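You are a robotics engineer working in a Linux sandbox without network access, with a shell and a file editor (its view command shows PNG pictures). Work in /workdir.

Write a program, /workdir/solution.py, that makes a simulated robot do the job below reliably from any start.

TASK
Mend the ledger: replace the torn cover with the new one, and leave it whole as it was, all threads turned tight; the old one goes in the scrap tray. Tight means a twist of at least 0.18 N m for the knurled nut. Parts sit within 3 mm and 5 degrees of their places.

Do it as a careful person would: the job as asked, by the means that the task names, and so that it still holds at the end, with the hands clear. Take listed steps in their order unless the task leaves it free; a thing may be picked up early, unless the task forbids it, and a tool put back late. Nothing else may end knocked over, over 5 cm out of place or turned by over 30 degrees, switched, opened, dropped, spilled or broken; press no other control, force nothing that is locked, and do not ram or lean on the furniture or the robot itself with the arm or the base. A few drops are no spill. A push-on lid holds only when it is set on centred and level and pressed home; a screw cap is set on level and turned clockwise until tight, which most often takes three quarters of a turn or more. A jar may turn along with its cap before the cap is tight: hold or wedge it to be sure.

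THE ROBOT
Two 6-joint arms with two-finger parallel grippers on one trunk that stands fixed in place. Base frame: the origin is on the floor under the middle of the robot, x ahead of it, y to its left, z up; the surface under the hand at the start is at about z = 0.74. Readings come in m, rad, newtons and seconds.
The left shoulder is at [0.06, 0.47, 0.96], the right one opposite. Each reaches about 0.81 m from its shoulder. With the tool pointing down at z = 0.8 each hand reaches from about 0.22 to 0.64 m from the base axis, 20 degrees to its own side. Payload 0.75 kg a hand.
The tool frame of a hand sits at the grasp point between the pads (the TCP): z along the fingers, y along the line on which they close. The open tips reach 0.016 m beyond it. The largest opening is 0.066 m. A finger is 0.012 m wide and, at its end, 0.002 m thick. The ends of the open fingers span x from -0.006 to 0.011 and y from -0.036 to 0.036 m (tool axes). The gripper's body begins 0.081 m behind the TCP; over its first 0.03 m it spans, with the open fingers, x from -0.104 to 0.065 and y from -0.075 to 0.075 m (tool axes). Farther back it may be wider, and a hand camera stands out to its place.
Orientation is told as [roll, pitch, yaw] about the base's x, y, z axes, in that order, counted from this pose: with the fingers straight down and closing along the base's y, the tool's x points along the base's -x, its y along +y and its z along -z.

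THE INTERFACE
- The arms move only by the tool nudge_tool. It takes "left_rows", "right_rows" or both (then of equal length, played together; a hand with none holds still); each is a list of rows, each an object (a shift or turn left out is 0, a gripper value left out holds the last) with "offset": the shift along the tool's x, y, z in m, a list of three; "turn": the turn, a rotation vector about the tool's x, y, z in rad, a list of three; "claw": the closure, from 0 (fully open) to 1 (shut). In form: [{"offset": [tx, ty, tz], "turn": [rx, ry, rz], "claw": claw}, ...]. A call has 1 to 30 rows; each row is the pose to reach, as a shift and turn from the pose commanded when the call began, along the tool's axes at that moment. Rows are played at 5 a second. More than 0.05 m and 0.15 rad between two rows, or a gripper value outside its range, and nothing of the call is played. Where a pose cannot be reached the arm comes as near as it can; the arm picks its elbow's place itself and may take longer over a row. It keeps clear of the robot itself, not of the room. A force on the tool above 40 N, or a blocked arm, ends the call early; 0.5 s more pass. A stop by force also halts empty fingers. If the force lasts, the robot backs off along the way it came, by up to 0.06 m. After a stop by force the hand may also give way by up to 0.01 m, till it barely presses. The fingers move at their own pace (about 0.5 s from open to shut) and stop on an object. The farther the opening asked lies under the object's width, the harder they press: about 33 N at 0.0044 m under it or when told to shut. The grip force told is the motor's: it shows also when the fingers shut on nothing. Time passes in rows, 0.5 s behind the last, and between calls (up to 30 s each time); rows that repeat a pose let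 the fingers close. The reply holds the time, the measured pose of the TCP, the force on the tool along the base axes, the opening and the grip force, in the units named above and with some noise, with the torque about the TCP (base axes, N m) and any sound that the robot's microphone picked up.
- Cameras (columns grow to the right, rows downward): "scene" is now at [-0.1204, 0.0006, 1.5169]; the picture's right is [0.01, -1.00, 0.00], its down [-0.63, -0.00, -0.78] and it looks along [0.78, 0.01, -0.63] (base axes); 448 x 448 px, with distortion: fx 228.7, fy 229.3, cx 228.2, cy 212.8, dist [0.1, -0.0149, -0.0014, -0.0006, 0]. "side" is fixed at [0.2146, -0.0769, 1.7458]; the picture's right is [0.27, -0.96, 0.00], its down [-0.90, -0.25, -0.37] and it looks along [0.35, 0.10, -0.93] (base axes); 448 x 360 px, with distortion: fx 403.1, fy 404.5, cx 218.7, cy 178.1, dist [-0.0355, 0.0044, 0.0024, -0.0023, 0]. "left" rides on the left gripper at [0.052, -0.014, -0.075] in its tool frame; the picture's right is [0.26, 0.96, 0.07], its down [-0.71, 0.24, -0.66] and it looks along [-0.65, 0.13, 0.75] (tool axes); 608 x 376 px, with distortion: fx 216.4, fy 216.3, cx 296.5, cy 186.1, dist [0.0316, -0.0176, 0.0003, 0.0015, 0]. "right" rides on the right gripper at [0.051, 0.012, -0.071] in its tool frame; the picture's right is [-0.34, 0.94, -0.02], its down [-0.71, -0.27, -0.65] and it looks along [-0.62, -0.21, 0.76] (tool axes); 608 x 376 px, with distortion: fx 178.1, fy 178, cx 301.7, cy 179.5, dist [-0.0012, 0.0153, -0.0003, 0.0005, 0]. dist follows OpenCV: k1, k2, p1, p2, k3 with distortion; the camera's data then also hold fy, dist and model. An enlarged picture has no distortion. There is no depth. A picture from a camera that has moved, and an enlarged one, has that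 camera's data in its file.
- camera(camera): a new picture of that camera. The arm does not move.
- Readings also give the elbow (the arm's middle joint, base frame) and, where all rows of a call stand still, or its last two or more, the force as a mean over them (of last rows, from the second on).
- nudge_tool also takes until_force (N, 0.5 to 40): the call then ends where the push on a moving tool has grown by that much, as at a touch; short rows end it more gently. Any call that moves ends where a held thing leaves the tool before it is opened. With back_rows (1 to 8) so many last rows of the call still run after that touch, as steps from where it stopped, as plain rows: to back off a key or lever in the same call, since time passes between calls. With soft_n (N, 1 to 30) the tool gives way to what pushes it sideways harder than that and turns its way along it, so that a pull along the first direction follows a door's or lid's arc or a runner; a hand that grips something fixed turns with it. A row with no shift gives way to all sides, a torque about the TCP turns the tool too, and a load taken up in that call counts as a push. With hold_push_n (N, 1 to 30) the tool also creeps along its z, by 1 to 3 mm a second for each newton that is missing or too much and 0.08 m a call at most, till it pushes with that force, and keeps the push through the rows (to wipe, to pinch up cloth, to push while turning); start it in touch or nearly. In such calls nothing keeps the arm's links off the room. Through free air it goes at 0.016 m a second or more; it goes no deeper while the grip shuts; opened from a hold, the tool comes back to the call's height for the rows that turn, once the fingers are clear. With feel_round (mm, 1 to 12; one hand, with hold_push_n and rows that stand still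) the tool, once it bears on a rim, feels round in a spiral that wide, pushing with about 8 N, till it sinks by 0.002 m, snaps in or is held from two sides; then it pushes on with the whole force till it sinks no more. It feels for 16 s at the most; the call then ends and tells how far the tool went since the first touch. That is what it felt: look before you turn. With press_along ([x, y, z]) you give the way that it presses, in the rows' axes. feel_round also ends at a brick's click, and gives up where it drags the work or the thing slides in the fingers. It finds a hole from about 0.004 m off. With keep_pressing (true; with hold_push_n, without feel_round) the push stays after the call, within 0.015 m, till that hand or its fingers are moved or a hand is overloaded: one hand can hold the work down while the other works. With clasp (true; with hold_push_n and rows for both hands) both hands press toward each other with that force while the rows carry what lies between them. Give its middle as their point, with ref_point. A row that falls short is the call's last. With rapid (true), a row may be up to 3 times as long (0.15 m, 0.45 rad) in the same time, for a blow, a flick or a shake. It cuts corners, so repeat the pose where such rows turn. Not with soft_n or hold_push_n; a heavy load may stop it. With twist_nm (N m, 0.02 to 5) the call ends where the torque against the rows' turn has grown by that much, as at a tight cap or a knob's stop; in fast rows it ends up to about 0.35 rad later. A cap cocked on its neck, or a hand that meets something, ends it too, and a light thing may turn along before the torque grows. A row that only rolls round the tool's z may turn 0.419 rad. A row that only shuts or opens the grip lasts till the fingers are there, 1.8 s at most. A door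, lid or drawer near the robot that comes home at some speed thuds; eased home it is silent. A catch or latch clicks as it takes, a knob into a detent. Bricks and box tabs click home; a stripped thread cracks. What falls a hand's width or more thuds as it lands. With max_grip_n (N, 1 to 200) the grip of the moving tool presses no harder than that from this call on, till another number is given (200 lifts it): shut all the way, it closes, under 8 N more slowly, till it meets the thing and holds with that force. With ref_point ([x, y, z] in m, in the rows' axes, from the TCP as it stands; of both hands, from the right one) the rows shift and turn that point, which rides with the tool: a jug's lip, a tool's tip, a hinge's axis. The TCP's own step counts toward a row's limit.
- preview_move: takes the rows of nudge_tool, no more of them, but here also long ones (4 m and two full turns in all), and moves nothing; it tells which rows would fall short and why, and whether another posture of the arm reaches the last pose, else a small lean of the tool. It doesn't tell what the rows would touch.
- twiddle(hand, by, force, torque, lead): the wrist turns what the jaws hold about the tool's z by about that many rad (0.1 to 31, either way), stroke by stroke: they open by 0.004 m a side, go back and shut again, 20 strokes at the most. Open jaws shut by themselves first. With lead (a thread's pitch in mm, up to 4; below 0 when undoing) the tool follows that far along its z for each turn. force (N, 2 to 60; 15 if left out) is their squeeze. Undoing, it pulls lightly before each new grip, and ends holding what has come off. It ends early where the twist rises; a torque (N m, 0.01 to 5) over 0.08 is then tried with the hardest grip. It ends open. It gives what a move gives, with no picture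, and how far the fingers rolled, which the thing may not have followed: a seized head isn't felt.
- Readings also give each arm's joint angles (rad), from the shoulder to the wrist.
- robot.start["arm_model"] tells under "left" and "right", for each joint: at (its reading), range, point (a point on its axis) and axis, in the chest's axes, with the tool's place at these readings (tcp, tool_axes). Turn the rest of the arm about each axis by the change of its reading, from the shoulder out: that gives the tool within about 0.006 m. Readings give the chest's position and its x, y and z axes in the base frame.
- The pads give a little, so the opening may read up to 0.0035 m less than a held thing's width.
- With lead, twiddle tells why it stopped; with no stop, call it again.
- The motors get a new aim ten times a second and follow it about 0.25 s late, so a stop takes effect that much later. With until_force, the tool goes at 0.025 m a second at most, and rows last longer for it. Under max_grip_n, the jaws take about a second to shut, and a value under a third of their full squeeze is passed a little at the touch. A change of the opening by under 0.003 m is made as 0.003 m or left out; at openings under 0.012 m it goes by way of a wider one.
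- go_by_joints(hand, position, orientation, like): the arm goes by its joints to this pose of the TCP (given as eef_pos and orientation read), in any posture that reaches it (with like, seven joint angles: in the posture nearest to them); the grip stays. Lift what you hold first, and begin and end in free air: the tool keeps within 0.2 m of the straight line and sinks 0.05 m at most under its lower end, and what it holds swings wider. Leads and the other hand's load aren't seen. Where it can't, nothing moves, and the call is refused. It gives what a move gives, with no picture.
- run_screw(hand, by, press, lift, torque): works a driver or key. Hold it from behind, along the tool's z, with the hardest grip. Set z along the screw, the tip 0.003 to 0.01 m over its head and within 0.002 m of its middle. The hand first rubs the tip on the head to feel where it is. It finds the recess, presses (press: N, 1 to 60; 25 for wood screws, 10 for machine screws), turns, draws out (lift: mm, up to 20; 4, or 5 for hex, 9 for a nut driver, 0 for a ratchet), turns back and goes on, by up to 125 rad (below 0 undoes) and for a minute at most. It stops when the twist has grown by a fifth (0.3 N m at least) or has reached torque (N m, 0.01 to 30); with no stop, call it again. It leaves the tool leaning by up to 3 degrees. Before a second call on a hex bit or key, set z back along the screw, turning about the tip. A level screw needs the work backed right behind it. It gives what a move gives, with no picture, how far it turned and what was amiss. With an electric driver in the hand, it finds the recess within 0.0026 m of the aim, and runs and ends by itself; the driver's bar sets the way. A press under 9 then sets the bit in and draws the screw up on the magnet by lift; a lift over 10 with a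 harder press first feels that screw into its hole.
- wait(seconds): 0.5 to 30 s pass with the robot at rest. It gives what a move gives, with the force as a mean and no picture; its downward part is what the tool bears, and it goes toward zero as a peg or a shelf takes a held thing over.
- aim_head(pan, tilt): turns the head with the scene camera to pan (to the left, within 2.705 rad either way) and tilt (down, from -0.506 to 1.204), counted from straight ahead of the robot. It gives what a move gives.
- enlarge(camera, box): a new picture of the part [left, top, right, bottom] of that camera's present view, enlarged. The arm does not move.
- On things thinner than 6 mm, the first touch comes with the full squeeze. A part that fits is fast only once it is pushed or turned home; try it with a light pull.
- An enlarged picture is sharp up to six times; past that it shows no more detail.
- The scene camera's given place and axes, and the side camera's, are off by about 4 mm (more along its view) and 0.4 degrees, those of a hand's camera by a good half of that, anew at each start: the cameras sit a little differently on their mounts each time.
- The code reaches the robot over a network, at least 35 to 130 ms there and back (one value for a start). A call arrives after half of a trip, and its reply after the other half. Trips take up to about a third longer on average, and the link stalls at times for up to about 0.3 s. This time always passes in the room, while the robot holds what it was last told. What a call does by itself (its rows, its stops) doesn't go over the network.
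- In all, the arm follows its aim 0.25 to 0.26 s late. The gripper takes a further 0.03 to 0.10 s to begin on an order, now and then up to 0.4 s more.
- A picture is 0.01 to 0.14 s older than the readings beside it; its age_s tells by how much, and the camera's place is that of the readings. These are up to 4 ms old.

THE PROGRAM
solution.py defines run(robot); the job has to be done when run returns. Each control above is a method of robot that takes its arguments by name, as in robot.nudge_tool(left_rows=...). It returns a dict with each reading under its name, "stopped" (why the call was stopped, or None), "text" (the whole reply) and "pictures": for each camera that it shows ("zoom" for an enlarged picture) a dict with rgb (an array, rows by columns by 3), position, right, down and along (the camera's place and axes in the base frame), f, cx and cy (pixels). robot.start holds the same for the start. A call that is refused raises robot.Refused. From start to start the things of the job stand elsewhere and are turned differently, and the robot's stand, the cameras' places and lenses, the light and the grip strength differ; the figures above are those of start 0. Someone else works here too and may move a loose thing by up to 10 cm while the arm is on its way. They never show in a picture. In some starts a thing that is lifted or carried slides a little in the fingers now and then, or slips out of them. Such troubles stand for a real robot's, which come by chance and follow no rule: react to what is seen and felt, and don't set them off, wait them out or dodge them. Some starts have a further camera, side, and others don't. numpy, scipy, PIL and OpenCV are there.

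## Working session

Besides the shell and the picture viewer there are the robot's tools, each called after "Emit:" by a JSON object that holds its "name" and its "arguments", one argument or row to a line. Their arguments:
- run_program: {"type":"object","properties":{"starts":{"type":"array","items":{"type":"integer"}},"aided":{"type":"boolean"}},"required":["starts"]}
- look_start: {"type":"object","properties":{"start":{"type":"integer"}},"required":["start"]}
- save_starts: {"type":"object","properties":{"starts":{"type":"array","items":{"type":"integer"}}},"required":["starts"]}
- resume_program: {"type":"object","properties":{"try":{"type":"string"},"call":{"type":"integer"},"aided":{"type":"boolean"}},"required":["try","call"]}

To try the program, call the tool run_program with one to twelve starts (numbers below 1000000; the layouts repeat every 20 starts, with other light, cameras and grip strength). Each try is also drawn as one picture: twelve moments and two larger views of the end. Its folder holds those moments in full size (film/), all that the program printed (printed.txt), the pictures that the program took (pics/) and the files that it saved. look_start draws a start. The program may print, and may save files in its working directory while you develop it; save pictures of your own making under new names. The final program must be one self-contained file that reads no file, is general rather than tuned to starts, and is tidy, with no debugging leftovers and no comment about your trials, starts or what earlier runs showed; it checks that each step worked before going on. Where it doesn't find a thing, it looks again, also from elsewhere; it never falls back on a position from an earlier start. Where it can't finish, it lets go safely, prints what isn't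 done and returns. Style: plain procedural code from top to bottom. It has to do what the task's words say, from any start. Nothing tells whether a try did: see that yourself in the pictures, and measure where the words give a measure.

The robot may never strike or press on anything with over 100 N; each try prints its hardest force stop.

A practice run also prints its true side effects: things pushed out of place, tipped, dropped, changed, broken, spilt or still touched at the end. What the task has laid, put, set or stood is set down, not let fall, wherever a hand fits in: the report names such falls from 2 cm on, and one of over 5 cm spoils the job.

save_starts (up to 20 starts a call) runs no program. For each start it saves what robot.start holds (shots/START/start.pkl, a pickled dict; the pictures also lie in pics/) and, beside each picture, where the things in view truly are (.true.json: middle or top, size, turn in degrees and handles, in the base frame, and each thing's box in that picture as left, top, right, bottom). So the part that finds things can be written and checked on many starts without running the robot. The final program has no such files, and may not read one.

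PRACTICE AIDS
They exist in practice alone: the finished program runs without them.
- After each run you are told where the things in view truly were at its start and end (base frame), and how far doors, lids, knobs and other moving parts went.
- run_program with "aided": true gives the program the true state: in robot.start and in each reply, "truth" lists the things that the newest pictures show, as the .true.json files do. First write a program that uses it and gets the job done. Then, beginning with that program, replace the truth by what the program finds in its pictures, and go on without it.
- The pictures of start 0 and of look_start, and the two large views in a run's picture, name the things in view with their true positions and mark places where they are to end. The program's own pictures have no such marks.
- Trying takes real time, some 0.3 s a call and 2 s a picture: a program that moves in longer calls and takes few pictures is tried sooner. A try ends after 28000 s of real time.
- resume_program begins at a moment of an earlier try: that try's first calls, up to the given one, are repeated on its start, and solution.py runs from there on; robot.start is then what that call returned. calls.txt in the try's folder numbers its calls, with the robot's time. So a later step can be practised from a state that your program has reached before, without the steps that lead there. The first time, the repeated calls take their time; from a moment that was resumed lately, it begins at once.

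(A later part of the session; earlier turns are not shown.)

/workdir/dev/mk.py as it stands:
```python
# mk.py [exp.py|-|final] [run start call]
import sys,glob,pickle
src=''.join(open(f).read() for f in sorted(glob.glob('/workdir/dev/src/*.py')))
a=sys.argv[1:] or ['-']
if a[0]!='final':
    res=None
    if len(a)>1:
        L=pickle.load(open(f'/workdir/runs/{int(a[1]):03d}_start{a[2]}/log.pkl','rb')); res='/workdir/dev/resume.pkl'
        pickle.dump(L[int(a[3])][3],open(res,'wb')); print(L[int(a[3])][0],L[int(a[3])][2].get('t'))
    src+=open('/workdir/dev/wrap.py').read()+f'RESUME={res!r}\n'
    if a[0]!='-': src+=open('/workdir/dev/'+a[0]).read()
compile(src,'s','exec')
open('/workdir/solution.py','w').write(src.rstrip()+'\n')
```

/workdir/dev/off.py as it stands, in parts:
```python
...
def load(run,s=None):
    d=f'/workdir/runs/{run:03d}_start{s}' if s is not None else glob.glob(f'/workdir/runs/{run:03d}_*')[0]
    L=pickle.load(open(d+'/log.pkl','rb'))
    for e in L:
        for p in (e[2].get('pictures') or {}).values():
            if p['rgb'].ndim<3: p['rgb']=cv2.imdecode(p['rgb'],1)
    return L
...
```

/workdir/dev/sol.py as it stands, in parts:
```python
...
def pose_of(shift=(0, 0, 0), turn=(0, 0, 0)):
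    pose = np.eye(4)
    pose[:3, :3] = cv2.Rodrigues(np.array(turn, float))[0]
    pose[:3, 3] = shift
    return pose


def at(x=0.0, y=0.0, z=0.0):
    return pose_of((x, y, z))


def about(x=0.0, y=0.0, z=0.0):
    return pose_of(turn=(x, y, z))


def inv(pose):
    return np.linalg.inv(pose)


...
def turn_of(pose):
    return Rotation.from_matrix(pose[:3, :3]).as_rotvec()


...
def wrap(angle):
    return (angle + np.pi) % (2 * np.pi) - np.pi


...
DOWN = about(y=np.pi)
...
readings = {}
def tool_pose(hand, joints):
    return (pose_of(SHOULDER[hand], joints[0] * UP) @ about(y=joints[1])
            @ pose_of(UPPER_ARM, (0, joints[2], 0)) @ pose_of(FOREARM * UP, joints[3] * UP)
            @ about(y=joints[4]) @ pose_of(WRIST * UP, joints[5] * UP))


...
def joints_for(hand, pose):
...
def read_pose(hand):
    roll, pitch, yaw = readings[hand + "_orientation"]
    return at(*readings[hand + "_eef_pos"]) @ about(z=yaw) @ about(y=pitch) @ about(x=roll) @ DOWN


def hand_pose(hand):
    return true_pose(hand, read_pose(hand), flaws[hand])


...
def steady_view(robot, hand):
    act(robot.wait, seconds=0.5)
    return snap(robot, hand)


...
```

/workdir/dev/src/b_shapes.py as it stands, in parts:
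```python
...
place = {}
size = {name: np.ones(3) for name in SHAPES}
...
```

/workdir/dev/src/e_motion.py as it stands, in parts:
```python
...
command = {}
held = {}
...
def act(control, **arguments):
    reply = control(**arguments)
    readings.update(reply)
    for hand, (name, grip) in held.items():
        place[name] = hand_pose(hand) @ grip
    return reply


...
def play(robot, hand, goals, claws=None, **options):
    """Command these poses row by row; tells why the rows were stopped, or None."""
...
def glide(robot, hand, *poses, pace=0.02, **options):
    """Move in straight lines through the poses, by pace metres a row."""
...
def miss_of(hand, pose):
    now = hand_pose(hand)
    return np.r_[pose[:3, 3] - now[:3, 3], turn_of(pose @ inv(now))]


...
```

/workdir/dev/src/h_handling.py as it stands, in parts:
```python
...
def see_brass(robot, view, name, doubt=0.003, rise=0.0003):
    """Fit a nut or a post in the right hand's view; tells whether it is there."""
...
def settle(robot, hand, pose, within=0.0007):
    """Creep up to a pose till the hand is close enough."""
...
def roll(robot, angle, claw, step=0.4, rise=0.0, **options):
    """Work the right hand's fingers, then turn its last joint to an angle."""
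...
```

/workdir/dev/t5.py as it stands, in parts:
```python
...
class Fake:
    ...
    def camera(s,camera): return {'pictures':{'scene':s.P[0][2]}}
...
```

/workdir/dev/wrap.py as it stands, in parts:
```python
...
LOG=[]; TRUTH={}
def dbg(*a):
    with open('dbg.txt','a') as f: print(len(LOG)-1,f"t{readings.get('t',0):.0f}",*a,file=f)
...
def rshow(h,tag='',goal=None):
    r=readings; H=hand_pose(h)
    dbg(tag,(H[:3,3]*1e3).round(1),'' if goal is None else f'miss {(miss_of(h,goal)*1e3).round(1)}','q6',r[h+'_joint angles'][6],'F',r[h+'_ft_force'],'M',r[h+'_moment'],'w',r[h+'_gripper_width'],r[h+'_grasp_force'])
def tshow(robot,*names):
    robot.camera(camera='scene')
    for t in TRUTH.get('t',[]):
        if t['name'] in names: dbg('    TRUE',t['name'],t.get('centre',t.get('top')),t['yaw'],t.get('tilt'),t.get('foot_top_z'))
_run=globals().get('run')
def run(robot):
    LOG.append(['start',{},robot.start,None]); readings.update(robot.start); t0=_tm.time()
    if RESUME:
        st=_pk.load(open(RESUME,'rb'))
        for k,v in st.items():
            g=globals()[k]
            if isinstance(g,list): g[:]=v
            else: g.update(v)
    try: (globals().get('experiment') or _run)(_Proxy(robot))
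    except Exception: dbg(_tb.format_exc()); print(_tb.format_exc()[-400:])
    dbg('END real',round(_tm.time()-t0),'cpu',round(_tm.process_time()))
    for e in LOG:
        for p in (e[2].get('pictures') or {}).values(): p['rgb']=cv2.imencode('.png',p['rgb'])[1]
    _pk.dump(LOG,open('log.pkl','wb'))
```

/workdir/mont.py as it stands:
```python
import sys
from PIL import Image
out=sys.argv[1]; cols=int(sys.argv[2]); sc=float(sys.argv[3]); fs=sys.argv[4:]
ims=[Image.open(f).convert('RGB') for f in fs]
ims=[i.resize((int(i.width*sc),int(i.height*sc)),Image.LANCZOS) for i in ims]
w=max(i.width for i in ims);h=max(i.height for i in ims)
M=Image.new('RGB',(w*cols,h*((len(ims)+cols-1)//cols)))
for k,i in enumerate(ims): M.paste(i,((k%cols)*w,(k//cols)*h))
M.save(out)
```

Emit:
{"name": "resume_program", "arguments": {
  "try": "011_start7",
  "call": 41,
  "aided": true
}}

```text
start 7: the program ran to its end; ended at 114 s after 44 calls; force stops 0; side effects: ar nut0 is still touched; picture: runs/012_start7/film.png
truly, at the start (base frame, m): back board middle [0.436, -0.129, 0.759], turned -78.0 degrees; page section middle [0.437, -0.131, 0.739], turned -78.0 degrees; page section middle [0.437, -0.131, 0.748], turned -78.0 degrees; page section middle [0.437, -0.131, 0.757], turned -78.0 degrees; new cover middle [0.456, -0.306, 0.738], turned -81.0 degrees; knurled nut middle [0.387, -0.206, 0.787], turned -146.0 degrees; knurled nut middle [0.512, -0.179, 0.786], turned 20.0 degrees; torn cover middle [0.436, -0.129, 0.77], turned -78.0 degrees; scrap tray top [0.489, 0.216, 0.734], turned -89.0 degrees; scrap tray middle [0.489, 0.216, 0.746], turned -89.0 degrees; guide card middle [0.414, 0.466, 0.786], turned -93.0 degrees
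truly, at the end (base frame, m): back board middle [0.429, -0.135, 0.776], turned -80.0 degrees; page section middle [0.428, -0.138, 0.756], turned -80.0 degrees; page section middle [0.429, -0.137, 0.765], turned -80.0 degrees; page section middle [0.43, -0.137, 0.774], turned -80.0 degrees; new cover middle [0.456, -0.306, 0.738], turned -81.0 degrees; knurled nut middle [0.382, -0.208, 0.819], turned -90.0 degrees; knurled nut middle [0.506, -0.186, 0.799], turned 18.0 degrees; torn cover middle [0.431, -0.134, 0.787], turned -80.0 degrees; scrap tray top [0.489, 0.216, 0.734], turned -89.0 degrees; guide card middle [0.419, 0.542, 0.786], turned -93.0 degrees; guide card middle [0.416, 0.504, 0.786], turned -93.0 degrees; guide card middle [0.414, 0.466, 0.786], turned -93.0 degrees; guide card middle [0.421, 0.579, 0.786], turned -93.0 degrees; guide card middle [0.423, 0.617, 0.786], turned -93.0 degrees; guide card middle [0.426, 0.655, 0.786], turned -93.0 degrees; guide stand middle [0.421, 0.579, 0.744], turned -93.0 degrees
```

```bash
cd /workdir/runs/012*; cat dbg.txt | cut -c1-200; python /workdir/dev/mont.py /workdir/pics/a.png 3 2 fits/*
```

```text
6 t44   fit ['nut0'] 0.83 36 d [ 0.1  0.4 -0.1] [-0.  0. -0.] -> [ 373.8 -199.7  785.6] 12.3 0.9
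7 t46 down [ 373.4 -201.   803.5] miss [ 0.4  1.3  2.1  1.5  3.1 -5. ] q6 0.012 F [2.1, -0.5, 3.6] M [-0.04, 0.11, -0.04] w 0.0459 0.1
12 t50 settled [ 373.5 -199.7  806.1] miss [ 0.3 -0.  -0.4 -3.7  6.8 -1.1] q6 0.016 F [-0.3, 0.1, -3.7] M [0.08, -0.05, -0.12] w 0.0459 0.0
13 t50     TRUE knurled nut [0.387, -0.206, 0.787] -146.0 0 [0.779, 0.795]
13 t50     TRUE knurled nut [0.512, -0.179, 0.786] 20.0 0 [0.779, 0.794]
13 t50     TRUE torn cover [0.436, -0.129, 0.77] -78.0 0 [0.762, 0.779]
14 t52 back [ 374.3 -199.4  806.5] miss [  -0.5   -0.3   -0.9  -15.7   -3.2 2816.2] q6 2.834 F [1.2, -0.2, -3.2] M [-0.04, -0.05, 0.17] w 0.0428 0.1
15 t56 undo [ 374.5 -199.5  807.1] miss [   -0.7    -0.2    -1.5    14.1     5.9 -2853.3] q6 -2.833 F [6.4, 4.4, -2.3] M [0.02, 0.23, -0.13] w 0.0269 31.1
16 t56     TRUE knurled nut [0.387, -0.206, 0.788] 180.0 0 [0.78, 0.796]
16 t56     TRUE knurled nut [0.512, -0.179, 0.786] 20.0 0 [0.779, 0.794]
17 t60 back [ 374.7 -199.2  807.9] miss [  -0.9   -0.5   -2.3  -17.7   -3.2 2814.2] q6 2.834 F [2.6, 2.5, -3.4] M [-0.02, 0.1, 0.09] w 0.0428 0.0
18 t64 undo [ 374.8 -199.6  808.7] miss [   -1.     -0.1    -3.1    16.      8.5 -2851.3] q6 -2.833 F [3.7, 3.6, -3.0] M [0.23, 0.09, -0.14] w 0.0269 30.7
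19 t64     TRUE knurled nut [0.387, -0.206, 0.789] 146.0 0 [0.781, 0.797]
19 t64     TRUE knurled nut [0.513, -0.179, 0.786] 20.0 0 [0.779, 0.794]
20 t68 back [ 374.1 -199.6  808.7] miss [  -0.3   -0.1   -3.1  -12.7   -4.  2816.3] q6 2.834 F [-0.9, -1.2, -3.5] M [0.08, -0.08, 0.07] w 0.0428 0.1
21 t72 undo [ 374.1 -199.7  809.1] miss [   -0.3    -0.     -3.5    12.8     5.1 -2856.2] q6 -2.834 F [1.4, 1.7, 0.0] M [0.16, 0.1, -0.09] w 0.0269 31.1
22 t72     TRUE knurled nut [0.387, -0.206, 0.79] 111.0 0 [0.782, 0.798]
22 t72     TRUE knurled nut [0.512, -0.179, 0.786] 20.0 0 [0.779, 0.794]
23 t76 back [ 374.4 -199.1  809.2] miss [  -0.6   -0.6   -3.6  -18.9   -4.2 2816.3] q6 2.836 F [4.0, 2.0, -3.9] M [-0.01, 0.09, 0.04] w 0.0428 0.0
24 t80 undo [ 375.2 -199.3  810. ] miss [   -1.4    -0.5    -4.4    18.2    10.  -2858.3] q6 -2.84 F [3.6, 2.9, -0.3] M [0.13, 0.07, -0.09] w 0.0262 30.9
25 t80     TRUE knurled nut [0.388, -0.206, 0.791] 74.0 0 [0.783, 0.798]
25 t80     TRUE knurled nut [0.513, -0.179, 0.786] 20.0 0 [0.779, 0.794]
26 t85 back [ 375.1 -199.3  810.5] miss [  -1.3   -0.4   -4.9  -19.    -4.  2818.4] q6 2.838 F [4.9, 3.4, -4.0] M [-0.15, 0.09, 0.18] w 0.0432 0.0
27 t89 undo [ 375.6 -199.8  811.1] miss [   -1.8     0.1    -5.5    18.3     9.9 -2856.2] q6 -2.838 F [-0.2, -1.0, -4.6] M [0.32, -0.1, -0.11] w 0.0262 31.7
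28 t89     TRUE knurled nut [0.388, -0.206, 0.792] 39.0 0 [0.784, 0.799]
28 t89     TRUE knurled nut [0.513, -0.18, 0.786] 20.0 0 [0.779, 0.794]
29 t93 back [ 374.1 -199.3  811.6] miss [  -0.3   -0.4   -6.   -11.4   -6.9 2814.3] q6 2.829 F [3.1, 1.5, -3.4] M [-0.09, 0.01, 0.16] w 0.0432 0.1
30 t97 undo [ 374.5 -200.3  812. ] miss [   -0.7     0.6    -6.4    12.8     5.  -2856. ] q6 -2.836 F [3.3, 1.2, -2.8] M [0.02, -0.12, -0.04] w 0.0262 31.4
31 t97     TRUE knurled nut [0.387, -0.206, 0.792] 5.0 1 [0.784, 0.8]
31 t97     TRUE knurled nut [0.512, -0.18, 0.786] 20.0 0 [0.779, 0.794]
32 t101 back [ 374.  -200.2  812.4] miss [  -0.2    0.5   -6.8   -9.1    0.6 2818.6] q6 2.836 F [-0.2, -1.0, -3.5] M [-0.04, -0.01, 0.15] w 0.0432 0.1
33 t105 undo [ 374.3 -199.7  812.4] miss [   -0.5    -0.     -6.8    15.3     6.4 -2858. ] q6 -2.836 F [5.6, 5.4, -0.6] M [-0.1, 0.12, -0.09] w 0.0265 30.9
34 t105     TRUE knurled nut [0.387, -0.206, 0.792] -29.0 0 [0.784, 0.8]
34 t105     TRUE knurled nut [0.512, -0.18, 0.786] 20.0 0 [0.779, 0.794]
36 t108 hold [ 373.8 -199.9  813.2] miss [  0.1   0.2  -7.6  -1.2  10.  -39.7] q6 -0.017 F [1.3, 0.4, -0.3] M [-0.09, -0.13, 0.12] w 0.0265 31.2
37 t110 up [ 369.4 -201.8  840. ] miss [  4.4   2.1 -34.4  11.6 -17.7   6.6] q6 0.023 F [2.7, 3.5, -16.9] M [0.1, -0.14, 0.1] w 0.0265 30.7
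38 t110     TRUE knurled nut [0.382, -0.208, 0.819] -90.0 7 [0.809, 0.829]
38 t110     TRUE knurled nut [0.507, -0.186, 0.798] 18.0 7 [0.789, 0.808]
38 t110     TRUE torn cover [0.431, -0.134, 0.787] -80.0 7 [0.762, 0.812]
41 t112   fit ['nut0'] 1.00 21 d [ 0.4 -0.1 -2.4] [ 0.  0. -0.] -> [ 369.3 -201.9  815.7] 9.6 2.3
42 t112   fit ['post0'] 0.00 0 d [-0.  0.  0.] [-0.  0. -0.] -> [ 373.8 -199.7  785.6] 12.3 0.9
42 t112 [[-0.8594 -0.511  -0.0182 -0.0003]
 [-0.5111  0.8595  0.0061 -0.    ]
 [ 0.0125  0.0146 -0.9998  0.0245]
 [ 0.      0.      0.      1.    ]]
44 t114 END real 75 cpu 1
python3.13: can't open file '/workdir/dev/mont.py': [Errno 2] No such file or directory
```

```bash
cd /workdir/runs/012*; head -3 calls.txt; tail -12 calls.txt; ls /workdir
```

```text
1 1.2 s aim_head
2 3.3 s go_by_joints
3 4.8 s go_by_joints
74 104.8 s nudge_tool
75 104.9 s camera
76 106.9 s nudge_tool
77 108.5 s nudge_tool
78 110.5 s nudge_tool
79 110.5 s camera
80 111.6 s wait
81 111.7 s camera
82 111.7 s enlarge
83 111.8 s enlarge
84 113.0 s wait
85 114.0 s wait
dev
lay.py
mont.py
pics
runs
shots
solution.py
start0
```

```bash
cd /workdir/dev; python - <<'E'
import pickle
s=open('wrap.py').read()
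s=s.replace("    LOG.append(['start',{},robot.start,None])","    LOG.extend([['old',{},{},None] for _ in range(RESUME_N)]); LOG.append(['start',{},robot.start,None])")
s=s.replace("""def tshow(robot,*names):
    robot.camera(camera='scene')
    for t in TRUTH.get('t',[]):
        if t['name'] in names: dbg('    TRUE',t['name'],t.get('centre',t.get('top')),t['yaw'],t.get('tilt'),t.get('foot_top_z'))""","""def tshow(robot,*names):
    robot.camera(camera='scene')
    dbg('    TRUE',*[f"{t['name'][:4]} {t.get('centre',t.get('top'))} {t['yaw']:.0f} {t.get('tilt')};" for t in TRUTH.get('t',[]) if t['name'] in names])""")
s=s.replace("f'miss {(miss_of(h,goal)*1e3).round(1)}'","f'miss {(miss_of(h,goal)[:3]*1e3).round(1)} {np.degrees(miss_of(h,goal)[3:]).round(1)}'")
open('wrap.py','w').write(s)
s=open('mk.py').read()
s=s.replace("f'RESUME={res!r}\\n'","f'RESUME={res!r}\\nRESUME_N={int(a[3]) if res else 0}\\n'")
open('mk.py','w').write(s)
L=pickle.load(open('../runs/012_start7/log.pkl','rb')); pickle.dump([['old',{},{},None]]*41+L,open('../runs/012_start7/log.pkl','wb'))
E
cat > x3.py <<'E'
def experiment(robot):
    h='right'; n='nut0'; s=size[n][0]
    seat=place[n].copy()
    roll(robot,1,0.35); roll(robot,0,1); rshow(h,'hold'); g=hand_pose(h)
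    place[n]=seat@at(z=0.0055); held[h]=(n,inv(hand_pose(h))@place[n])
    place['post0']=seat
    for k,off in enumerate([(0,0),(.001,0),(0,.002),(-.002,0),(0,-.003),(.004,0)]):
        glide(robot,h,at(z=0.04)@g,pace=.006); rshow(h,'up',g)
        v=steady_view(robot,h); see_brass(robot,v,n,rise=.001); see_brass(robot,v,'post0'); held[h]=(n,inv(hand_pose(h))@place[n]); dbg(held[h][1][:3,3]*1e3)
        goal=pose_of(place['post0'][:3,3]+(*off,0.0055)-(g@held[h][1])[:3,3])@g
        glide(robot,h,at(z=0.009)@goal,pace=.008); settle(robot,h,at(z=.009)@goal); rshow(h,f'over {off}',goal)
        glide(robot,h,goal,pace=.002); rshow(h,'down',goal);tshow(robot,'knurled nut')
        for i in range(2):
            play(robot,h,[at(z=-.002*j)@command[h] for j in (1,2,3)]); rshow(h,'more',goal)
        tshow(robot,'knurled nut')
    glide(robot,h,at(z=0.04)@g,pace=.006); rshow(h,'up',g)
    act(robot.wait,seconds=.5);act(robot.wait,seconds=.5)
E
python mk.py x3.py 12 7 74
```

```text
nudge_tool 104.8
```

Emit:
{"name": "resume_program", "arguments": {
  "try": "012_start7",
  "call": 74,
  "aided": true
}}

```text
start 7: the program ran to its end; ended at 192 s after 100 calls; force stops 0; side effects: ar nut0 is still touched; picture: runs/013_start7/film.png
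truly, at the start (base frame, m): back board middle [0.436, -0.129, 0.759], turned -78.0 degrees; page section middle [0.437, -0.131, 0.739], turned -78.0 degrees; page section middle [0.437, -0.131, 0.748], turned -78.0 degrees; page section middle [0.437, -0.131, 0.757], turned -78.0 degrees; new cover middle [0.456, -0.306, 0.738], turned -81.0 degrees; knurled nut middle [0.387, -0.206, 0.787], turned -146.0 degrees; knurled nut middle [0.512, -0.179, 0.786], turned 20.0 degrees; torn cover middle [0.436, -0.129, 0.77], turned -78.0 degrees; scrap tray top [0.489, 0.216, 0.734], turned -89.0 degrees; scrap tray middle [0.489, 0.216, 0.746], turned -89.0 degrees; guide card middle [0.414, 0.466, 0.786], turned -93.0 degrees
truly, at the end (base frame, m): back board middle [0.431, -0.134, 0.759], turned -79.0 degrees; page section middle [0.431, -0.135, 0.739], turned -79.0 degrees; page section middle [0.431, -0.135, 0.748], turned -79.0 degrees; new cover middle [0.456, -0.306, 0.738], turned -81.0 degrees; knurled nut middle [0.386, -0.208, 0.834], turned 25.0 degrees; knurled nut middle [0.507, -0.185, 0.786], turned 19.0 degrees; torn cover middle [0.431, -0.134, 0.77], turned -79.0 degrees; scrap tray top [0.489, 0.216, 0.734], turned -89.0 degrees; guide card middle [0.419, 0.542, 0.786], turned -93.0 degrees; guide card middle [0.416, 0.504, 0.786], turned -93.0 degrees; guide card middle [0.414, 0.466, 0.786], turned -93.0 degrees; guide card middle [0.421, 0.579, 0.786], turned -93.0 degrees; guide card middle [0.423, 0.617, 0.786], turned -93.0 degrees; guide card middle [0.426, 0.655, 0.786], turned -93.0 degrees; guide stand middle [0.421, 0.579, 0.744], turned -93.0 degrees; leaflet middle [0.782, -0.236, 0.863], turned -91.0 degrees
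```

```bash
cd /workdir/runs/013*; cat dbg.txt | cut -c1-200; python /workdir/mont.py /workdir/pics/a.png 4 1.5 fits/*
```

```text
76 t109 hold [ 373.6 -200.1  812.8]  q6 0.017 F [3.5, 2.1, 0.1] M [0.05, 0.03, -0.13] w 0.0262 30.9
77 t111 up [ 372.8 -200.4  851.3] miss [  0.8   0.3 -38.6] [ 0.1 -0.1 -0.9] q6 0.002 F [-0.2, 1.0, -6.6] M [0.04, -0.06, -0.1] w 0.0262 30.5
80 t112   fit ['nut0'] 1.00 18 d [ 1.2  0.6 -1.2] [-0. -0. -0.] -> [ 373.8 -198.9  828.6] 13.2 0.9
81 t112   fit ['post0'] 0.73 15 d [-0.2 -0.5  0. ] [-0.  0. -0.] -> [ 373.7 -200.3  785.6] 12.3 0.9
81 t112 [-1.7109  0.3028 22.8502]
87 t118 over (0, 0) [ 373.7 -200.5  825.1] miss [ -1.3  -1.1 -11.2] [-0.4  0.7 -0.2] q6 0.016 F [5.5, 4.1, -4.5] M [-0.05, 0.15, -0.11] w 0.0262 31.2
88 t120 down [ 372.9 -200.9  813.2] miss [-0.4 -0.7  0.7] [-0.2  0.2 -0.1] q6 0.016 F [0.5, 1.4, 2.3] M [-0.12, 0.07, 0.15] w 0.0262 31.5
89 t120     TRUE knur [0.387, -0.206, 0.793] 27 1; knur [0.512, -0.18, 0.786] 20 0;
90 t121 more [ 372.5 -200.9  812.4] miss [-0.1 -0.8  1.5] [-0.3  0.3 -0.1] q6 0.016 F [0.1, -0.1, 12.1] M [-0.21, 0.32, 0.07] w 0.0262 31.5
91 t122 more [ 373.2 -200.3  811.2] miss [-0.8 -1.4  2.8] [-0.5  0.5 -0.1] q6 0.016 F [-2.6, -2.1, 19.6] M [-0.33, 0.33, 0.09] w 0.0262 30.6
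92 t122     TRUE knur [0.387, -0.206, 0.792] 26 0; knur [0.512, -0.18, 0.786] 20 0;
93 t124 up [ 372.9 -201.9  851. ] miss [  0.7   1.8 -38.3] [-0.  -0.   0.2] q6 0.017 F [-0.4, 0.2, -6.6] M [0.12, -0.06, 0.09] w 0.0262 30.6
96 t126   fit ['nut0'] 1.00 19 d [-0.2 -0.2  0.3] [ 0. -0.  0.] -> [ 374.3 -200.6  828.9] 12.1 0.9
97 t126   fit ['post0'] 0.71 17 d [-4.3 -1.9 -0. ] [-0. -0.  0.] -> [ 370.  -203.1  785.7] 12.3 0.9
97 t126 [-1.4788  0.2338 22.55  ]
102 t131 over (0.001, 0) [ 369.5 -204.1  822.9] miss [ 0.3 -0.1 -9.2] [-0.4  0.2 -0. ] q6 0.012 F [6.0, 4.3, -4.2] M [0.06, -0.11, -0.06] w 0.0262 31.1
103 t132 down [ 370.3 -203.5  813.9] miss [-0.5 -0.7 -0.2] [-0.3  0.3 -0.3] q6 0.009 F [-3.0, -2.8, 3.7] M [-0.04, 0.17, 0.09] w 0.0262 31.3
104 t132     TRUE knur [0.384, -0.209, 0.795] 26 1; knur [0.509, -0.183, 0.786] 20 0;
105 t134 more [ 370.  -203.1  811.2] miss [-0.2 -1.1  2.5] [-0.2  0.2 -0.5] q6 0.009 F [-3.7, -4.5, 9.3] M [-0.12, 0.31, 0.12] w 0.0262 30.6
106 t135 more [ 370.4 -202.8  810.6] miss [-0.6 -1.4  3.1] [-0.3  0.2 -0.5] q6 0.009 F [-5.2, -3.5, 18.8] M [-0.33, 0.42, 0.11] w 0.0262 31.4
107 t135     TRUE knur [0.384, -0.209, 0.792] 26 0; knur [0.509, -0.183, 0.786] 20 0;
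108 t137 up [ 372.6 -200.8  850.8] miss [  1.    0.7 -38. ] [ 0.3 -0.1  0. ] q6 0.023 F [-0.5, 0.0, -6.3] M [0.1, -0.05, 0.01] w 0.0262 30.7
111 t138   fit ['nut0'] 1.00 20 d [-0.1 -0.3  0.4] [ 0. -0.  0.] -> [ 373.7 -200.1  828.7] 12.2 1.2
112 t138   fit ['post0'] 0.71 17 d [-2.5 -1.5  0. ] [-0.  0.  0.] -> [ 367.8 -205.   785.7] 12.3 0.9
112 t138 [-1.2488  0.0009 22.1343]
118 t144 over (0, 0.002) [ 367.  -205.1  823.2] miss [-0.3  1.2 -9.9] [ 0.2  0.5 -0.1] q6 0.03 F [1.7, 1.8, -3.0] M [0.12, -0.07, -0.03] w 0.0262 31.3
119 t146 down [ 367.9 -202.4  814.9] miss [-1.2 -1.4 -1.6] [-0.3  0.5 -0.1] q6 0.024 F [-5.0, -3.0, 4.5] M [-0.06, -0.01, -0.09] w 0.0262 31.3
120 t146     TRUE knur [0.381, -0.208, 0.796] 26 1; knur [0.506, -0.185, 0.786] 19 0;
121 t147 more [ 368.4 -202.   814.1] miss [-1.7 -1.8 -0.8] [-0.5  0.7 -0. ] q6 0.024 F [-7.0, -5.3, 15.3] M [-0.37, 0.24, -0.06] w 0.0262 30.9
122 t148 more [ 370.1 -200.8  811.8] miss [-3.4 -3.   1.5] [-0.8  1.1 -0.1] q6 0.023 F [-7.8, -6.0, 19.6] M [-0.32, 0.23, -0.06] w 0.0262 30.6
123 t148     TRUE knur [0.384, -0.207, 0.795] 25 16; knur [0.506, -0.185, 0.786] 19 0;
124 t150 up [ 371.8 -199.9  851.3] miss [  1.8  -0.2 -38.5] [-0.1 -0.2 -0.1] q6 0.016 F [-0.6, 0.5, -5.9] M [0.03, -0.11, -0.07] w 0.0262 31.2
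127 t151   fit ['nut0'] 0.60 20 d [ 0.4  0.  -0.7] [ 0. -0. -0.] -> [ 373.1 -199.1  828.7] 12.3 0.8
128 t151   fit ['post0'] 0.71 17 d [0.  0.1 0. ] [-0. -0.  0.] -> [ 367.8 -204.9  785.7] 12.3 0.9
128 t151 [-1.2488  0.0009 22.1343]
134 t157 over (-0.002, 0) [ 364.2 -206.4  822.8] miss [ 0.4  0.7 -9.4] [-0.3  0.2  0. ] q6 0.021 F [6.5, 3.3, -5.1] M [0.06, -0.13, 0.15] w 0.0262 31.1
135 t159 down [ 365.7 -204.2  814.6] miss [-1.  -1.5 -1.2] [-0.2  0.4  0.1] q6 0.028 F [-6.8, -6.2, 4.7] M [-0.07, 0.14, 0.06] w 0.0262 31.3
136 t159     TRUE knur [0.379, -0.21, 0.797] 25 17; knur [0.506, -0.185, 0.786] 19 0;
137 t160 more [ 368.3 -202.3  811.9] miss [-3.6 -3.4  1.4] [-0.6  1.   0. ] q6 0.028 F [-4.5, -4.8, 5.9] M [-0.01, 0.02, 0.03] w 0.0262 30.7
138 t161 more [ 369.2 -201.7  811.3] miss [-4.6 -4.   2.1] [-0.7  1.2  0.1] q6 0.028 F [-3.8, -4.0, 15.6] M [-0.22, 0.22, -0.02] w 0.0262 30.9
139 t161     TRUE knur [0.383, -0.208, 0.794] 25 14; knur [0.506, -0.185, 0.786] 19 0;
140 t163 up [ 372.5 -200.4  851.3] miss [  1.1   0.3 -38.6] [ 0.1 -0.4 -0.2] q6 0.014 F [0.1, -0.6, -6.5] M [0.04, -0.11, -0.11] w 0.0262 31.1
143 t164   fit ['nut0'] 0.60 20 d [ 0.7 -0.2 -0.5] [-0. -0. -0.] -> [ 374.3 -199.6  829. ] 12.5 1.1
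144 t164   fit ['post0'] 0.71 17 d [ 0.2 -0.   0. ] [-0.  0.  0.] -> [ 368.  -204.8  785.7] 12.3 0.9
144 t164 [-1.2488  0.0009 22.1343]
150 t170 over (0, -0.003) [ 366.2 -208.2  823.2] miss [ 0.7 -0.5 -9.8] [-0.4  0.1  0. ] q6 0.01 F [1.1, 1.6, -4.6] M [0.08, -0.13, -0.1] w 0.0262 30.6
151 t172 down [ 368.5 -207.3  814.3] miss [-1.7 -1.4 -0.9] [-0.5  0.5 -0.3] q6 0.009 F [0.3, 0.1, 2.7] M [-0.04, 0.12, 0.03] w 0.0262 30.4
152 t172     TRUE knur [0.382, -0.213, 0.797] 25 15; knur [0.506, -0.185, 0.786] 19 0;
153 t173 more [ 370.  -205.9  813.6] miss [-3.1 -2.7 -0.2] [-0.9  1.  -0.2] q6 0.007 F [-1.6, 0.3, 10.1] M [-0.1, 0.14, 0.04] w 0.0262 31.1
154 t174 more [ 370.4 -203.3  810.8] miss [-3.6 -5.4  2.5] [-1.3  1.4 -0.3] q6 0.007 F [-2.3, 0.4, 16.0] M [-0.1, 0.14, 0.05] w 0.0262 31.0
155 t174     TRUE knur [0.384, -0.209, 0.794] 25 13; knur [0.506, -0.185, 0.786] 19 0;
156 t176 up [ 373.4 -202.3  851.5] miss [  0.2   2.2 -38.7] [ 0.4 -0.2  0. ] q6 0.019 F [-0.3, -1.3, -7.0] M [0.09, -0.05, 0.08] w 0.0262 31.5
159 t177   fit ['nut0'] 0.70 20 d [ 0.6  0.  -0.5] [-0. -0. -0.] -> [ 375.  -201.5  829.1] 12.2 1.3
160 t177   fit ['post0'] 0.71 17 d [-0.1  0.2  0. ] [-0.  0.  0.] -> [ 367.8 -204.7  785.7] 12.3 0.9
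160 t177 [-1.8262 -0.2804 22.6282]
166 t183 over (0.004, 0) [ 371.1 -204.7  824.3] miss [ -1.1  -0.9 -10.5] [-0.3  0.7  0.2] q6 0.021 F [7.2, 6.1, -5.7] M [0.06, -0.04, 0.02] w 0.0262 31.1
167 t185 down [ 370.1 -205.9  813.5] miss [-0.1  0.2  0.4] [-0.2  0.   0. ] q6 0.009 F [0.9, 0.8, 3.4] M [-0.09, 0.05, -0.07] w 0.0262 31.3
168 t185     TRUE knur [0.383, -0.212, 0.797] 25 15; knur [0.506, -0.185, 0.786] 19 0;
169 t186 more [ 370.9 -203.9  811.2] miss [-0.9 -1.7  2.6] [-0.8  0.3  0.1] q6 0.009 F [-0.5, 1.6, 7.4] M [-0.07, 0.1, -0.05] w 0.0262 31.4
170 t187 more [ 371.2 -203.6  810.8] miss [-1.2 -2.   3. ] [-0.8  0.4  0.1] q6 0.007 F [-4.5, -2.4, 20.5] M [-0.27, 0.27, -0.04] w 0.0262 30.4
171 t187     TRUE knur [0.384, -0.209, 0.794] 25 14; knur [0.507, -0.185, 0.786] 19 0;
172 t190 up [ 372.7 -201.6  851.2] miss [  0.9   1.5 -38.4] [ 0.2 -0.   0. ] q6 0.021 F [0.7, -1.0, -6.2] M [0.11, -0.06, -0.04] w 0.0262 31.1
174 t192 END real 84 cpu 1
```

View /workdir/pics/a.png

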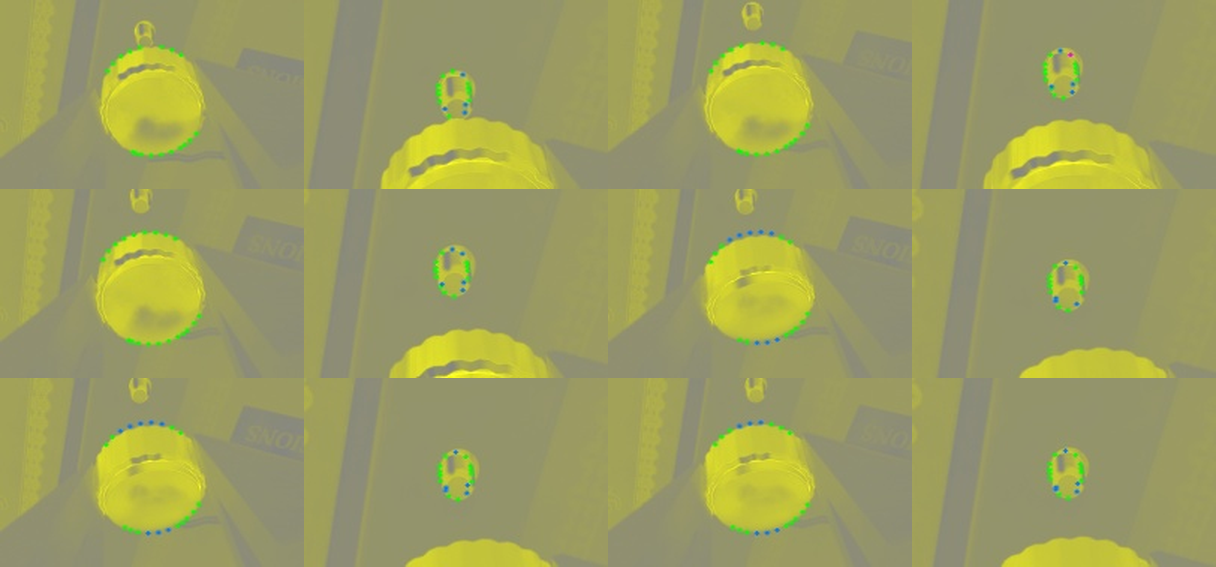

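```bash
cd /workdir/dev; cat > t7.py <<'E'
from lib import *
def jac(h,q):
    now=tool_pose(h,q); nb=[tool_pose(h,q+1e-5*o) for o in np.eye(6)]
    return np.transpose([np.r_[n[:3,3]-now[:3,3],turn_of(n@inv(now))] for n in nb])/1e-5
D=[];h='right'
for run,s in ((11,7),(11,25),(12,7),(13,7)):
    L=pickle.load(open(f'/workdir/runs/{run:03d}_start{s}/log.pkl','rb'))
    for i,e in enumerate(L):
        if e[3] and h in e[3]['command'] and h+'_eef_pos' in e[2]:
            readings.update(e[2]); q=joints_for(h,read_pose(h)); c=joints_for(h,e[3]['command'][h])
            tau=-jac(h,q).T@np.r_[e[2][h+'_ft_force'],e[2][h+'_moment']]
            D.append(np.r_[q,wrap(c-q),tau,run,i,e[0]=='nudge_tool',e[0]=='wait'])
D=np.array(D); q=D[:,:6];E=D[:,6:12];T=D[:,12:18]
f=np.sin(q[:,1]+q[:,2]);u=np.sin(q[:,1]+.196)
for j in range(6):
    A=np.c_[T[:,j],f*0+1] if j not in(1,2) else np.c_[T[:,j],f,u] if j==1 else np.c_[T[:,j],f]
    x=np.linalg.lstsq(A,E[:,j],rcond=None)[0]; print(j,x*1e3,'K',1/x[0],'res',np.std(A@x-E[:,j])*1e3,'std',E[:,j].std()*1e3)
for d in D[D[:,18]==13][:32]: print(int(d[19]),int(d[21]),(d[:6]*1e3).round(1),(d[6:12]*1e3).round(1),d[12:18].round(2))
E
python t7.py
```

```text
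0 [ 5.3923 -0.2459] K 185.44995881242147 res 3.017539920596005 std 3.541143072342162
1 [  4.9944 -15.5365 -10.8777] K 200.22466225375334 res 8.879185170351663 std 12.448679974733514
2 [  2.6378 -11.7998] K 379.1073716495915 res 3.9098266614643773 std 6.827886185926456
3 [4.1568 0.2053] K 240.56993713022135 res 3.425787144154666 std 3.499850560332675
4 [0.0462 0.6489] K 21649.50107960723 res 4.708666346814731 std 4.709040126611843
5 [55.9568  0.33  ] K 17.870919222769693 res 4.879184220535345 std 7.318236090843758
74 0 [  679.9   455.9  1825.5    31.9   813.6 -2836.3] [  0.9 -27.   -9.6   1.    2.7 -13.6] [-0.23  0.73  2.58 -0.23  1.32 -0.12]
75 0 [ 680.8  455.8 1825.8   31.6  819.3  993.6] [  0.  -26.9  -9.9   1.2  -3.    6.4] [-0.01 -1.46  0.16  0.08  0.58  0.12]
76 0 [ 680.6  455.6 1825.4   30.5  817.9   19.7] [  0.2 -26.7  -9.6   2.3  -1.6 -19.7] [ 0.39  0.66  1.63 -0.06  0.82 -0.13]
77 0 [ 680.   376.7 1799.6   31.4  925.     3.1] [ -1.6 -29.8 -18.9   0.6   5.3  -3.5] [-0.28 -2.65 -1.43 -0.17  0.11 -0.1 ]
78 1 [ 679.4  376.4 1799.7   34.   925.2    0.9] [ -1.  -29.5 -18.9  -1.9   5.   -1.3] [-0.66 -2.7  -1.32 -0.26  0.22 -0.08]
82 0 [ 679.7  429.6 1829.7   28.8  843.7   18.5] [-1.4 -6.3 -1.5 -1.4 -5.2  6. ] [0.46 1.73 1.42 0.2  0.22 0.07]
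83 0 [ 679.9  431.9 1831.5   31.3  830.5   18.7] [ -1.6 -11.8  -3.6  -0.8   3.5   6.4] [-0.04  0.91  1.46  0.19  0.51  0.18]
84 0 [ 681.4  431.7 1831.7   27.5  844.4   24.1] [ -3.3 -25.   -4.2  -1.5  -4.4   2.4] [ 0.12 -1.28 -0.46  0.17  0.16  0.11]
85 0 [ 680.5  432.1 1831.7   25.8  837.    28.2] [ -2.9 -32.5  -4.8  -2.8  -5.4  -4.7] [ 0.13 -1.48  0.25 -0.08  0.58 -0.1 ]
86 0 [ 680.4  431.1 1832.1   26.   837.7   24. ] [ -3.  -36.2  -5.7   2.7  -7.   -8.6] [-0.36 -2.66 -1.17 -0.31  0.23 -0.16]
87 0 [ 680.2  422.  1831.6   28.4  831.3   17. ] [ -2.9 -30.9  -5.7   2.7  -2.8  -4.5] [ 0.25 -1.09  1.42 -0.08  1.17 -0.12]
88 0 [ 680.2  449.6 1834.3   30.6  810.1   17.1] [-4.7 -7.2 -3.8  2.9  4.3  0.3] [-0.47  1.03  0.92  0.01  0.14  0.15]
90 0 [ 680.7  449.7 1837.6   30.6  804.6   18.5] [-5.2  5.5 -3.8  3.5 -6.3 -1.9] [-0.01  4.71  2.48 -0.   -0.26  0.06]
91 0 [ 679.9  452.2 1838.6   33.4  796.    15.5] [ -4.4  16.   -2.1   1.2 -13.6   0.3] [-0.11  7.28  2.84  0.04 -0.92  0.08]
93 0 [ 677.4  373.6 1806.    30.6  919.2   19.8] [ -2.  -26.7 -25.2  -3.4  11.    5.5] [-0.26 -2.67 -1.63 -0.03  0.02  0.09]
94 1 [ 677.4  373.8 1804.    30.6  921.    19.8] [ -2.  -26.9 -23.3  -3.3   9.2   5.5] [-0.03 -2.64 -1.91  0.02 -0.15  0.05]
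98 0 [ 678.2  423.2 1845.    26.3  830.8   19.4] [ 1.1 -8.5 -0.5  0.9 -0.1 -0.2] [0.55 1.16 1.16 0.19 0.28 0.03]
99 0 [ 678.7  422.8 1848.2   26.5  831.1   18.8] [  0.8 -16.   -3.8   8.2   5.1  -7.7] [ 0.09  0.66  1.97 -0.02  1.1  -0.06]
100 0 [ 677.5  423.3 1847.5   38.7  830.1    9.4] [  1.9 -28.1  -3.6   0.3  -2.4   0.5] [-0.43 -0.54  1.56 -0.22  1.07 -0.08]
101 0 [ 677.1  421.7 1847.4   28.9  826.9   18.5] [  2.4 -30.6  -4.    1.6  -0.7   2.2] [-0.08 -0.68  2.38 -0.01  1.63  0.03]
102 0 [ 677.5  416.3 1851.5   35.6  824.1   13.2] [  2.5 -27.7  -8.4   1.6   8.4  -5.1] [ 0.27 -0.58  2.    0.03  1.56 -0.06]
103 0 [ 678.6  438.3 1851.7   32.5  802.1   11. ] [  4.2  -4.3 -14.3  -4.9   4.3  11. ] [ 0.01  0.77 -0.91  0.04 -0.94  0.08]
105 0 [ 679.7  445.4 1851.2   32.8  797.5    8.7] [  3.1   1.5 -10.5  -4.8  -7.3  12.6] [ 0.34  2.68 -0.42  0.16 -1.37  0.11]
106 0 [ 679.7  446.8 1851.    32.9  794.3    8.6] [  3.1  13.1  -7.4  -4.4 -20.   12.1] [-0.37  6.35  1.38 -0.06 -1.6   0.1 ]
108 0 [ 681.3  377.6 1800.5   26.9  924.9   23.1] [  1.9 -30.6 -19.7  -1.    5.3   8.3] [-0.14 -2.59 -1.64 -0.06 -0.03  0.01]
109 1 [ 681.3  377.4 1800.4   26.9  925.2   23.1] [  1.9 -30.5 -19.6  -1.    5.1   8.3] [ 0.19 -2.12 -1.31  0.13  0.04  0.03]
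113 0 [ 686.2  418.7 1854.1   28.3  827.8   34. ] [ 2.1 -8.6  0.1  5.2 -2.2 -2.3] [0.28 1.65 1.24 0.27 0.14 0.15]
114 0 [ 685.9  418.8 1857.    26.2  825.1   26.2] [  1.9 -16.2  -2.9  -0.5   3.4  -3.9] [ 0.1   1.23  2.03 -0.16  0.79 -0.15]
115 0 [ 685.9  418.2 1860.1   26.5  827.6   24. ] [  1.6 -27.7  -6.4   0.1  -1.    2.6] [ 0.03 -1.04  0.63  0.08  0.83  0.03]
116 0 [ 685.7  417.6 1859.4   31.5  819.8   23.2] [  1.4 -32.3  -6.5  -3.7  -3.1   9.9] [-0.04 -1.32  1.32  0.15  1.2   0.14]
117 0 [ 685.7  412.  1859.    29.4  818.6   29.6] [  1.  -30.9  -6.7  -6.2   0.7   7.4] [-0.2  -1.15  1.7  -0.07  1.4   0.06]
118 0 [ 685.6  410.5 1860.5   19.   823.    30.6] [  0.9 -25.1  -8.4   1.3   1.2  -0.1] [-0.09 -0.76  0.38 -0.1   0.59 -0.03]
```

```bash
cd /workdir/dev; cat > t.py <<'E'
from lib import *
ALL=[]
for s in list(range(10,20))+[22,25]:
    L=pickle.load(open(f'/workdir/runs/009_start{s}/log.pkl','rb'))
    for h in('right','left'):
        D=[]; last=None
        for e in L:
            if h+'_eef_pos' not in e[2]: continue
            readings.update(e[2]); q=joints_for(h,read_pose(h))
            if e[0]=='go_by_joints' and e[1]['hand']==h:
                r,p,y=e[1]['orientation']; c=joints_for(h,at(*e[1]['position'])@about(z=y)@about(y=p)@about(x=r)@DOWN)
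                D.append(np.r_[q,wrap(c-q),q-last])
            last=q
        D=np.array(D); ALL.append(D); q=D[:,:6];E=D[:,6:12];M=D[:,12:]
        f=np.sin(q[:,1]+q[:,2]);u=np.sin(q[:,1]+.196); o=f'{s} {h[0]}'
        for j in range(6):
            m=abs(M[:,j])>.03; sg=np.sign(M[:,j])
            A=(np.c_[sg] if j not in(1,2) else np.c_[sg,u+.5*f] if j==1 else np.c_[sg,f])[m]
            x=np.linalg.lstsq(A,E[m,j],rcond=None)[0]; o+=f' | {(x*1e3).round(1)} {np.std(A@x-E[m,j])*1e3:.1f}'
        if h=='right' or s<13: print(o)
D=np.vstack(ALL); q=D[:,:6];E=D[:,6:12];M=D[:,12:]; f=np.sin(q[:,1]+q[:,2]);u=np.sin(q[:,1]+.196); w=np.sin(q[:,1]+q[:,2]+q[:,4]*np.cos(q[:,3]))
for j in (1,2,4):
    m=abs(M[:,j])>.03; sg=np.sign(M[:,j]); A=np.c_[sg,sg*(u+.5*f-1 if j==1 else f-.8),u,f,w][m]
    x=np.linalg.lstsq(A,E[m,j],rcond=None)[0]; print(j,(x*1e3).round(1),np.std(A@x-E[m,j])*1e3)
E
python t.py
```

```text
10 r | [3.5] 2.5 | [ 12.5 -17.3] 2.3 | [ 8.9 -8.6] 2.9 | [6.9] 2.1 | [3.2] 3.9 | [8.1] 2.3
10 l | [3.3] 1.4 | [ 12.2 -17.2] 3.0 | [ 8.2 -9.3] 2.8 | [4.8] 2.4 | [3.1] 3.7 | [6.2] 3.5
11 r | [3.4] 2.3 | [ 12.5 -16.6] 2.4 | [ 9.3 -9.5] 1.7 | [5.8] 2.4 | [3.2] 2.2 | [7.] 2.0
11 l | [4.3] 1.8 | [ 12.2 -17. ] 2.3 | [  9.2 -10. ] 3.2 | [5.2] 2.6 | [2.4] 2.8 | [6.9] 1.9
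12 r | [4.] 2.4 | [ 13.3 -18. ] 2.0 | [ 9.6 -7.9] 2.2 | [4.5] 3.9 | [3.6] 2.6 | [7.7] 3.3
12 l | [3.5] 1.2 | [ 14.1 -16.9] 2.3 | [ 10.7 -10.2] 2.5 | [6.2] 2.6 | [5.6] 3.4 | [6.8] 3.8
13 r | [3.8] 1.3 | [ 12.5 -16.2] 2.4 | [  8.5 -10.2] 3.3 | [5.1] 2.4 | [2.3] 4.0 | [6.1] 3.8
14 r | [3.9] 3.0 | [ 13.6 -16.3] 2.5 | [ 10.4 -11. ] 4.1 | [7.1] 2.9 | [4.7] 3.0 | [7.5] 4.3
15 r | [2.8] 1.4 | [ 12.2 -16.7] 1.3 | [ 10.3 -10.4] 2.0 | [6.3] 2.6 | [2.6] 2.6 | [7.] 3.0
16 r | [3.9] 1.9 | [ 11.  -16.6] 2.0 | [ 7.6 -9.7] 2.7 | [5.8] 2.4 | [0.6] 3.1 | [7.3] 2.8
17 r | [3.8] 1.1 | [ 12.5 -16.6] 2.0 | [10.7 -9.8] 2.2 | [4.2] 3.2 | [4.7] 3.0 | [6.3] 3.2
18 r | [5.] 2.6 | [ 11.1 -15.8] 2.1 | [  9.9 -11.1] 1.8 | [7.2] 0.6 | [3.2] 2.0 | [8.4] 2.8
19 r | [2.3] 2.0 | [ 12.7 -16.9] 1.7 | [ 9.3 -9.2] 2.5 | [6.] 1.2 | [2.1] 3.3 | [4.6] 3.1
22 r | [4.6] 2.7 | [ 12.9 -16.9] 1.4 | [10.9 -9.8] 1.8 | [5.8] 2.7 | [3.] 3.3 | [6.2] 3.1
25 r | [3.7] 1.6 | [ 12.8 -16.1] 2.0 | [  9.3 -10.5] 2.6 | [4.9] 2.8 | [3.8] 2.5 | [8.5] 2.4
1 [ 12.9   6.1 -17.  -10.   -2.5] 1.8926169054051254
2 [10.6 -7.1 -1.9 -9.  -4.3] 2.857775704201896
4 [  4.4 -12.    1.9  -1.1  -3.8] 3.218860146348011
```

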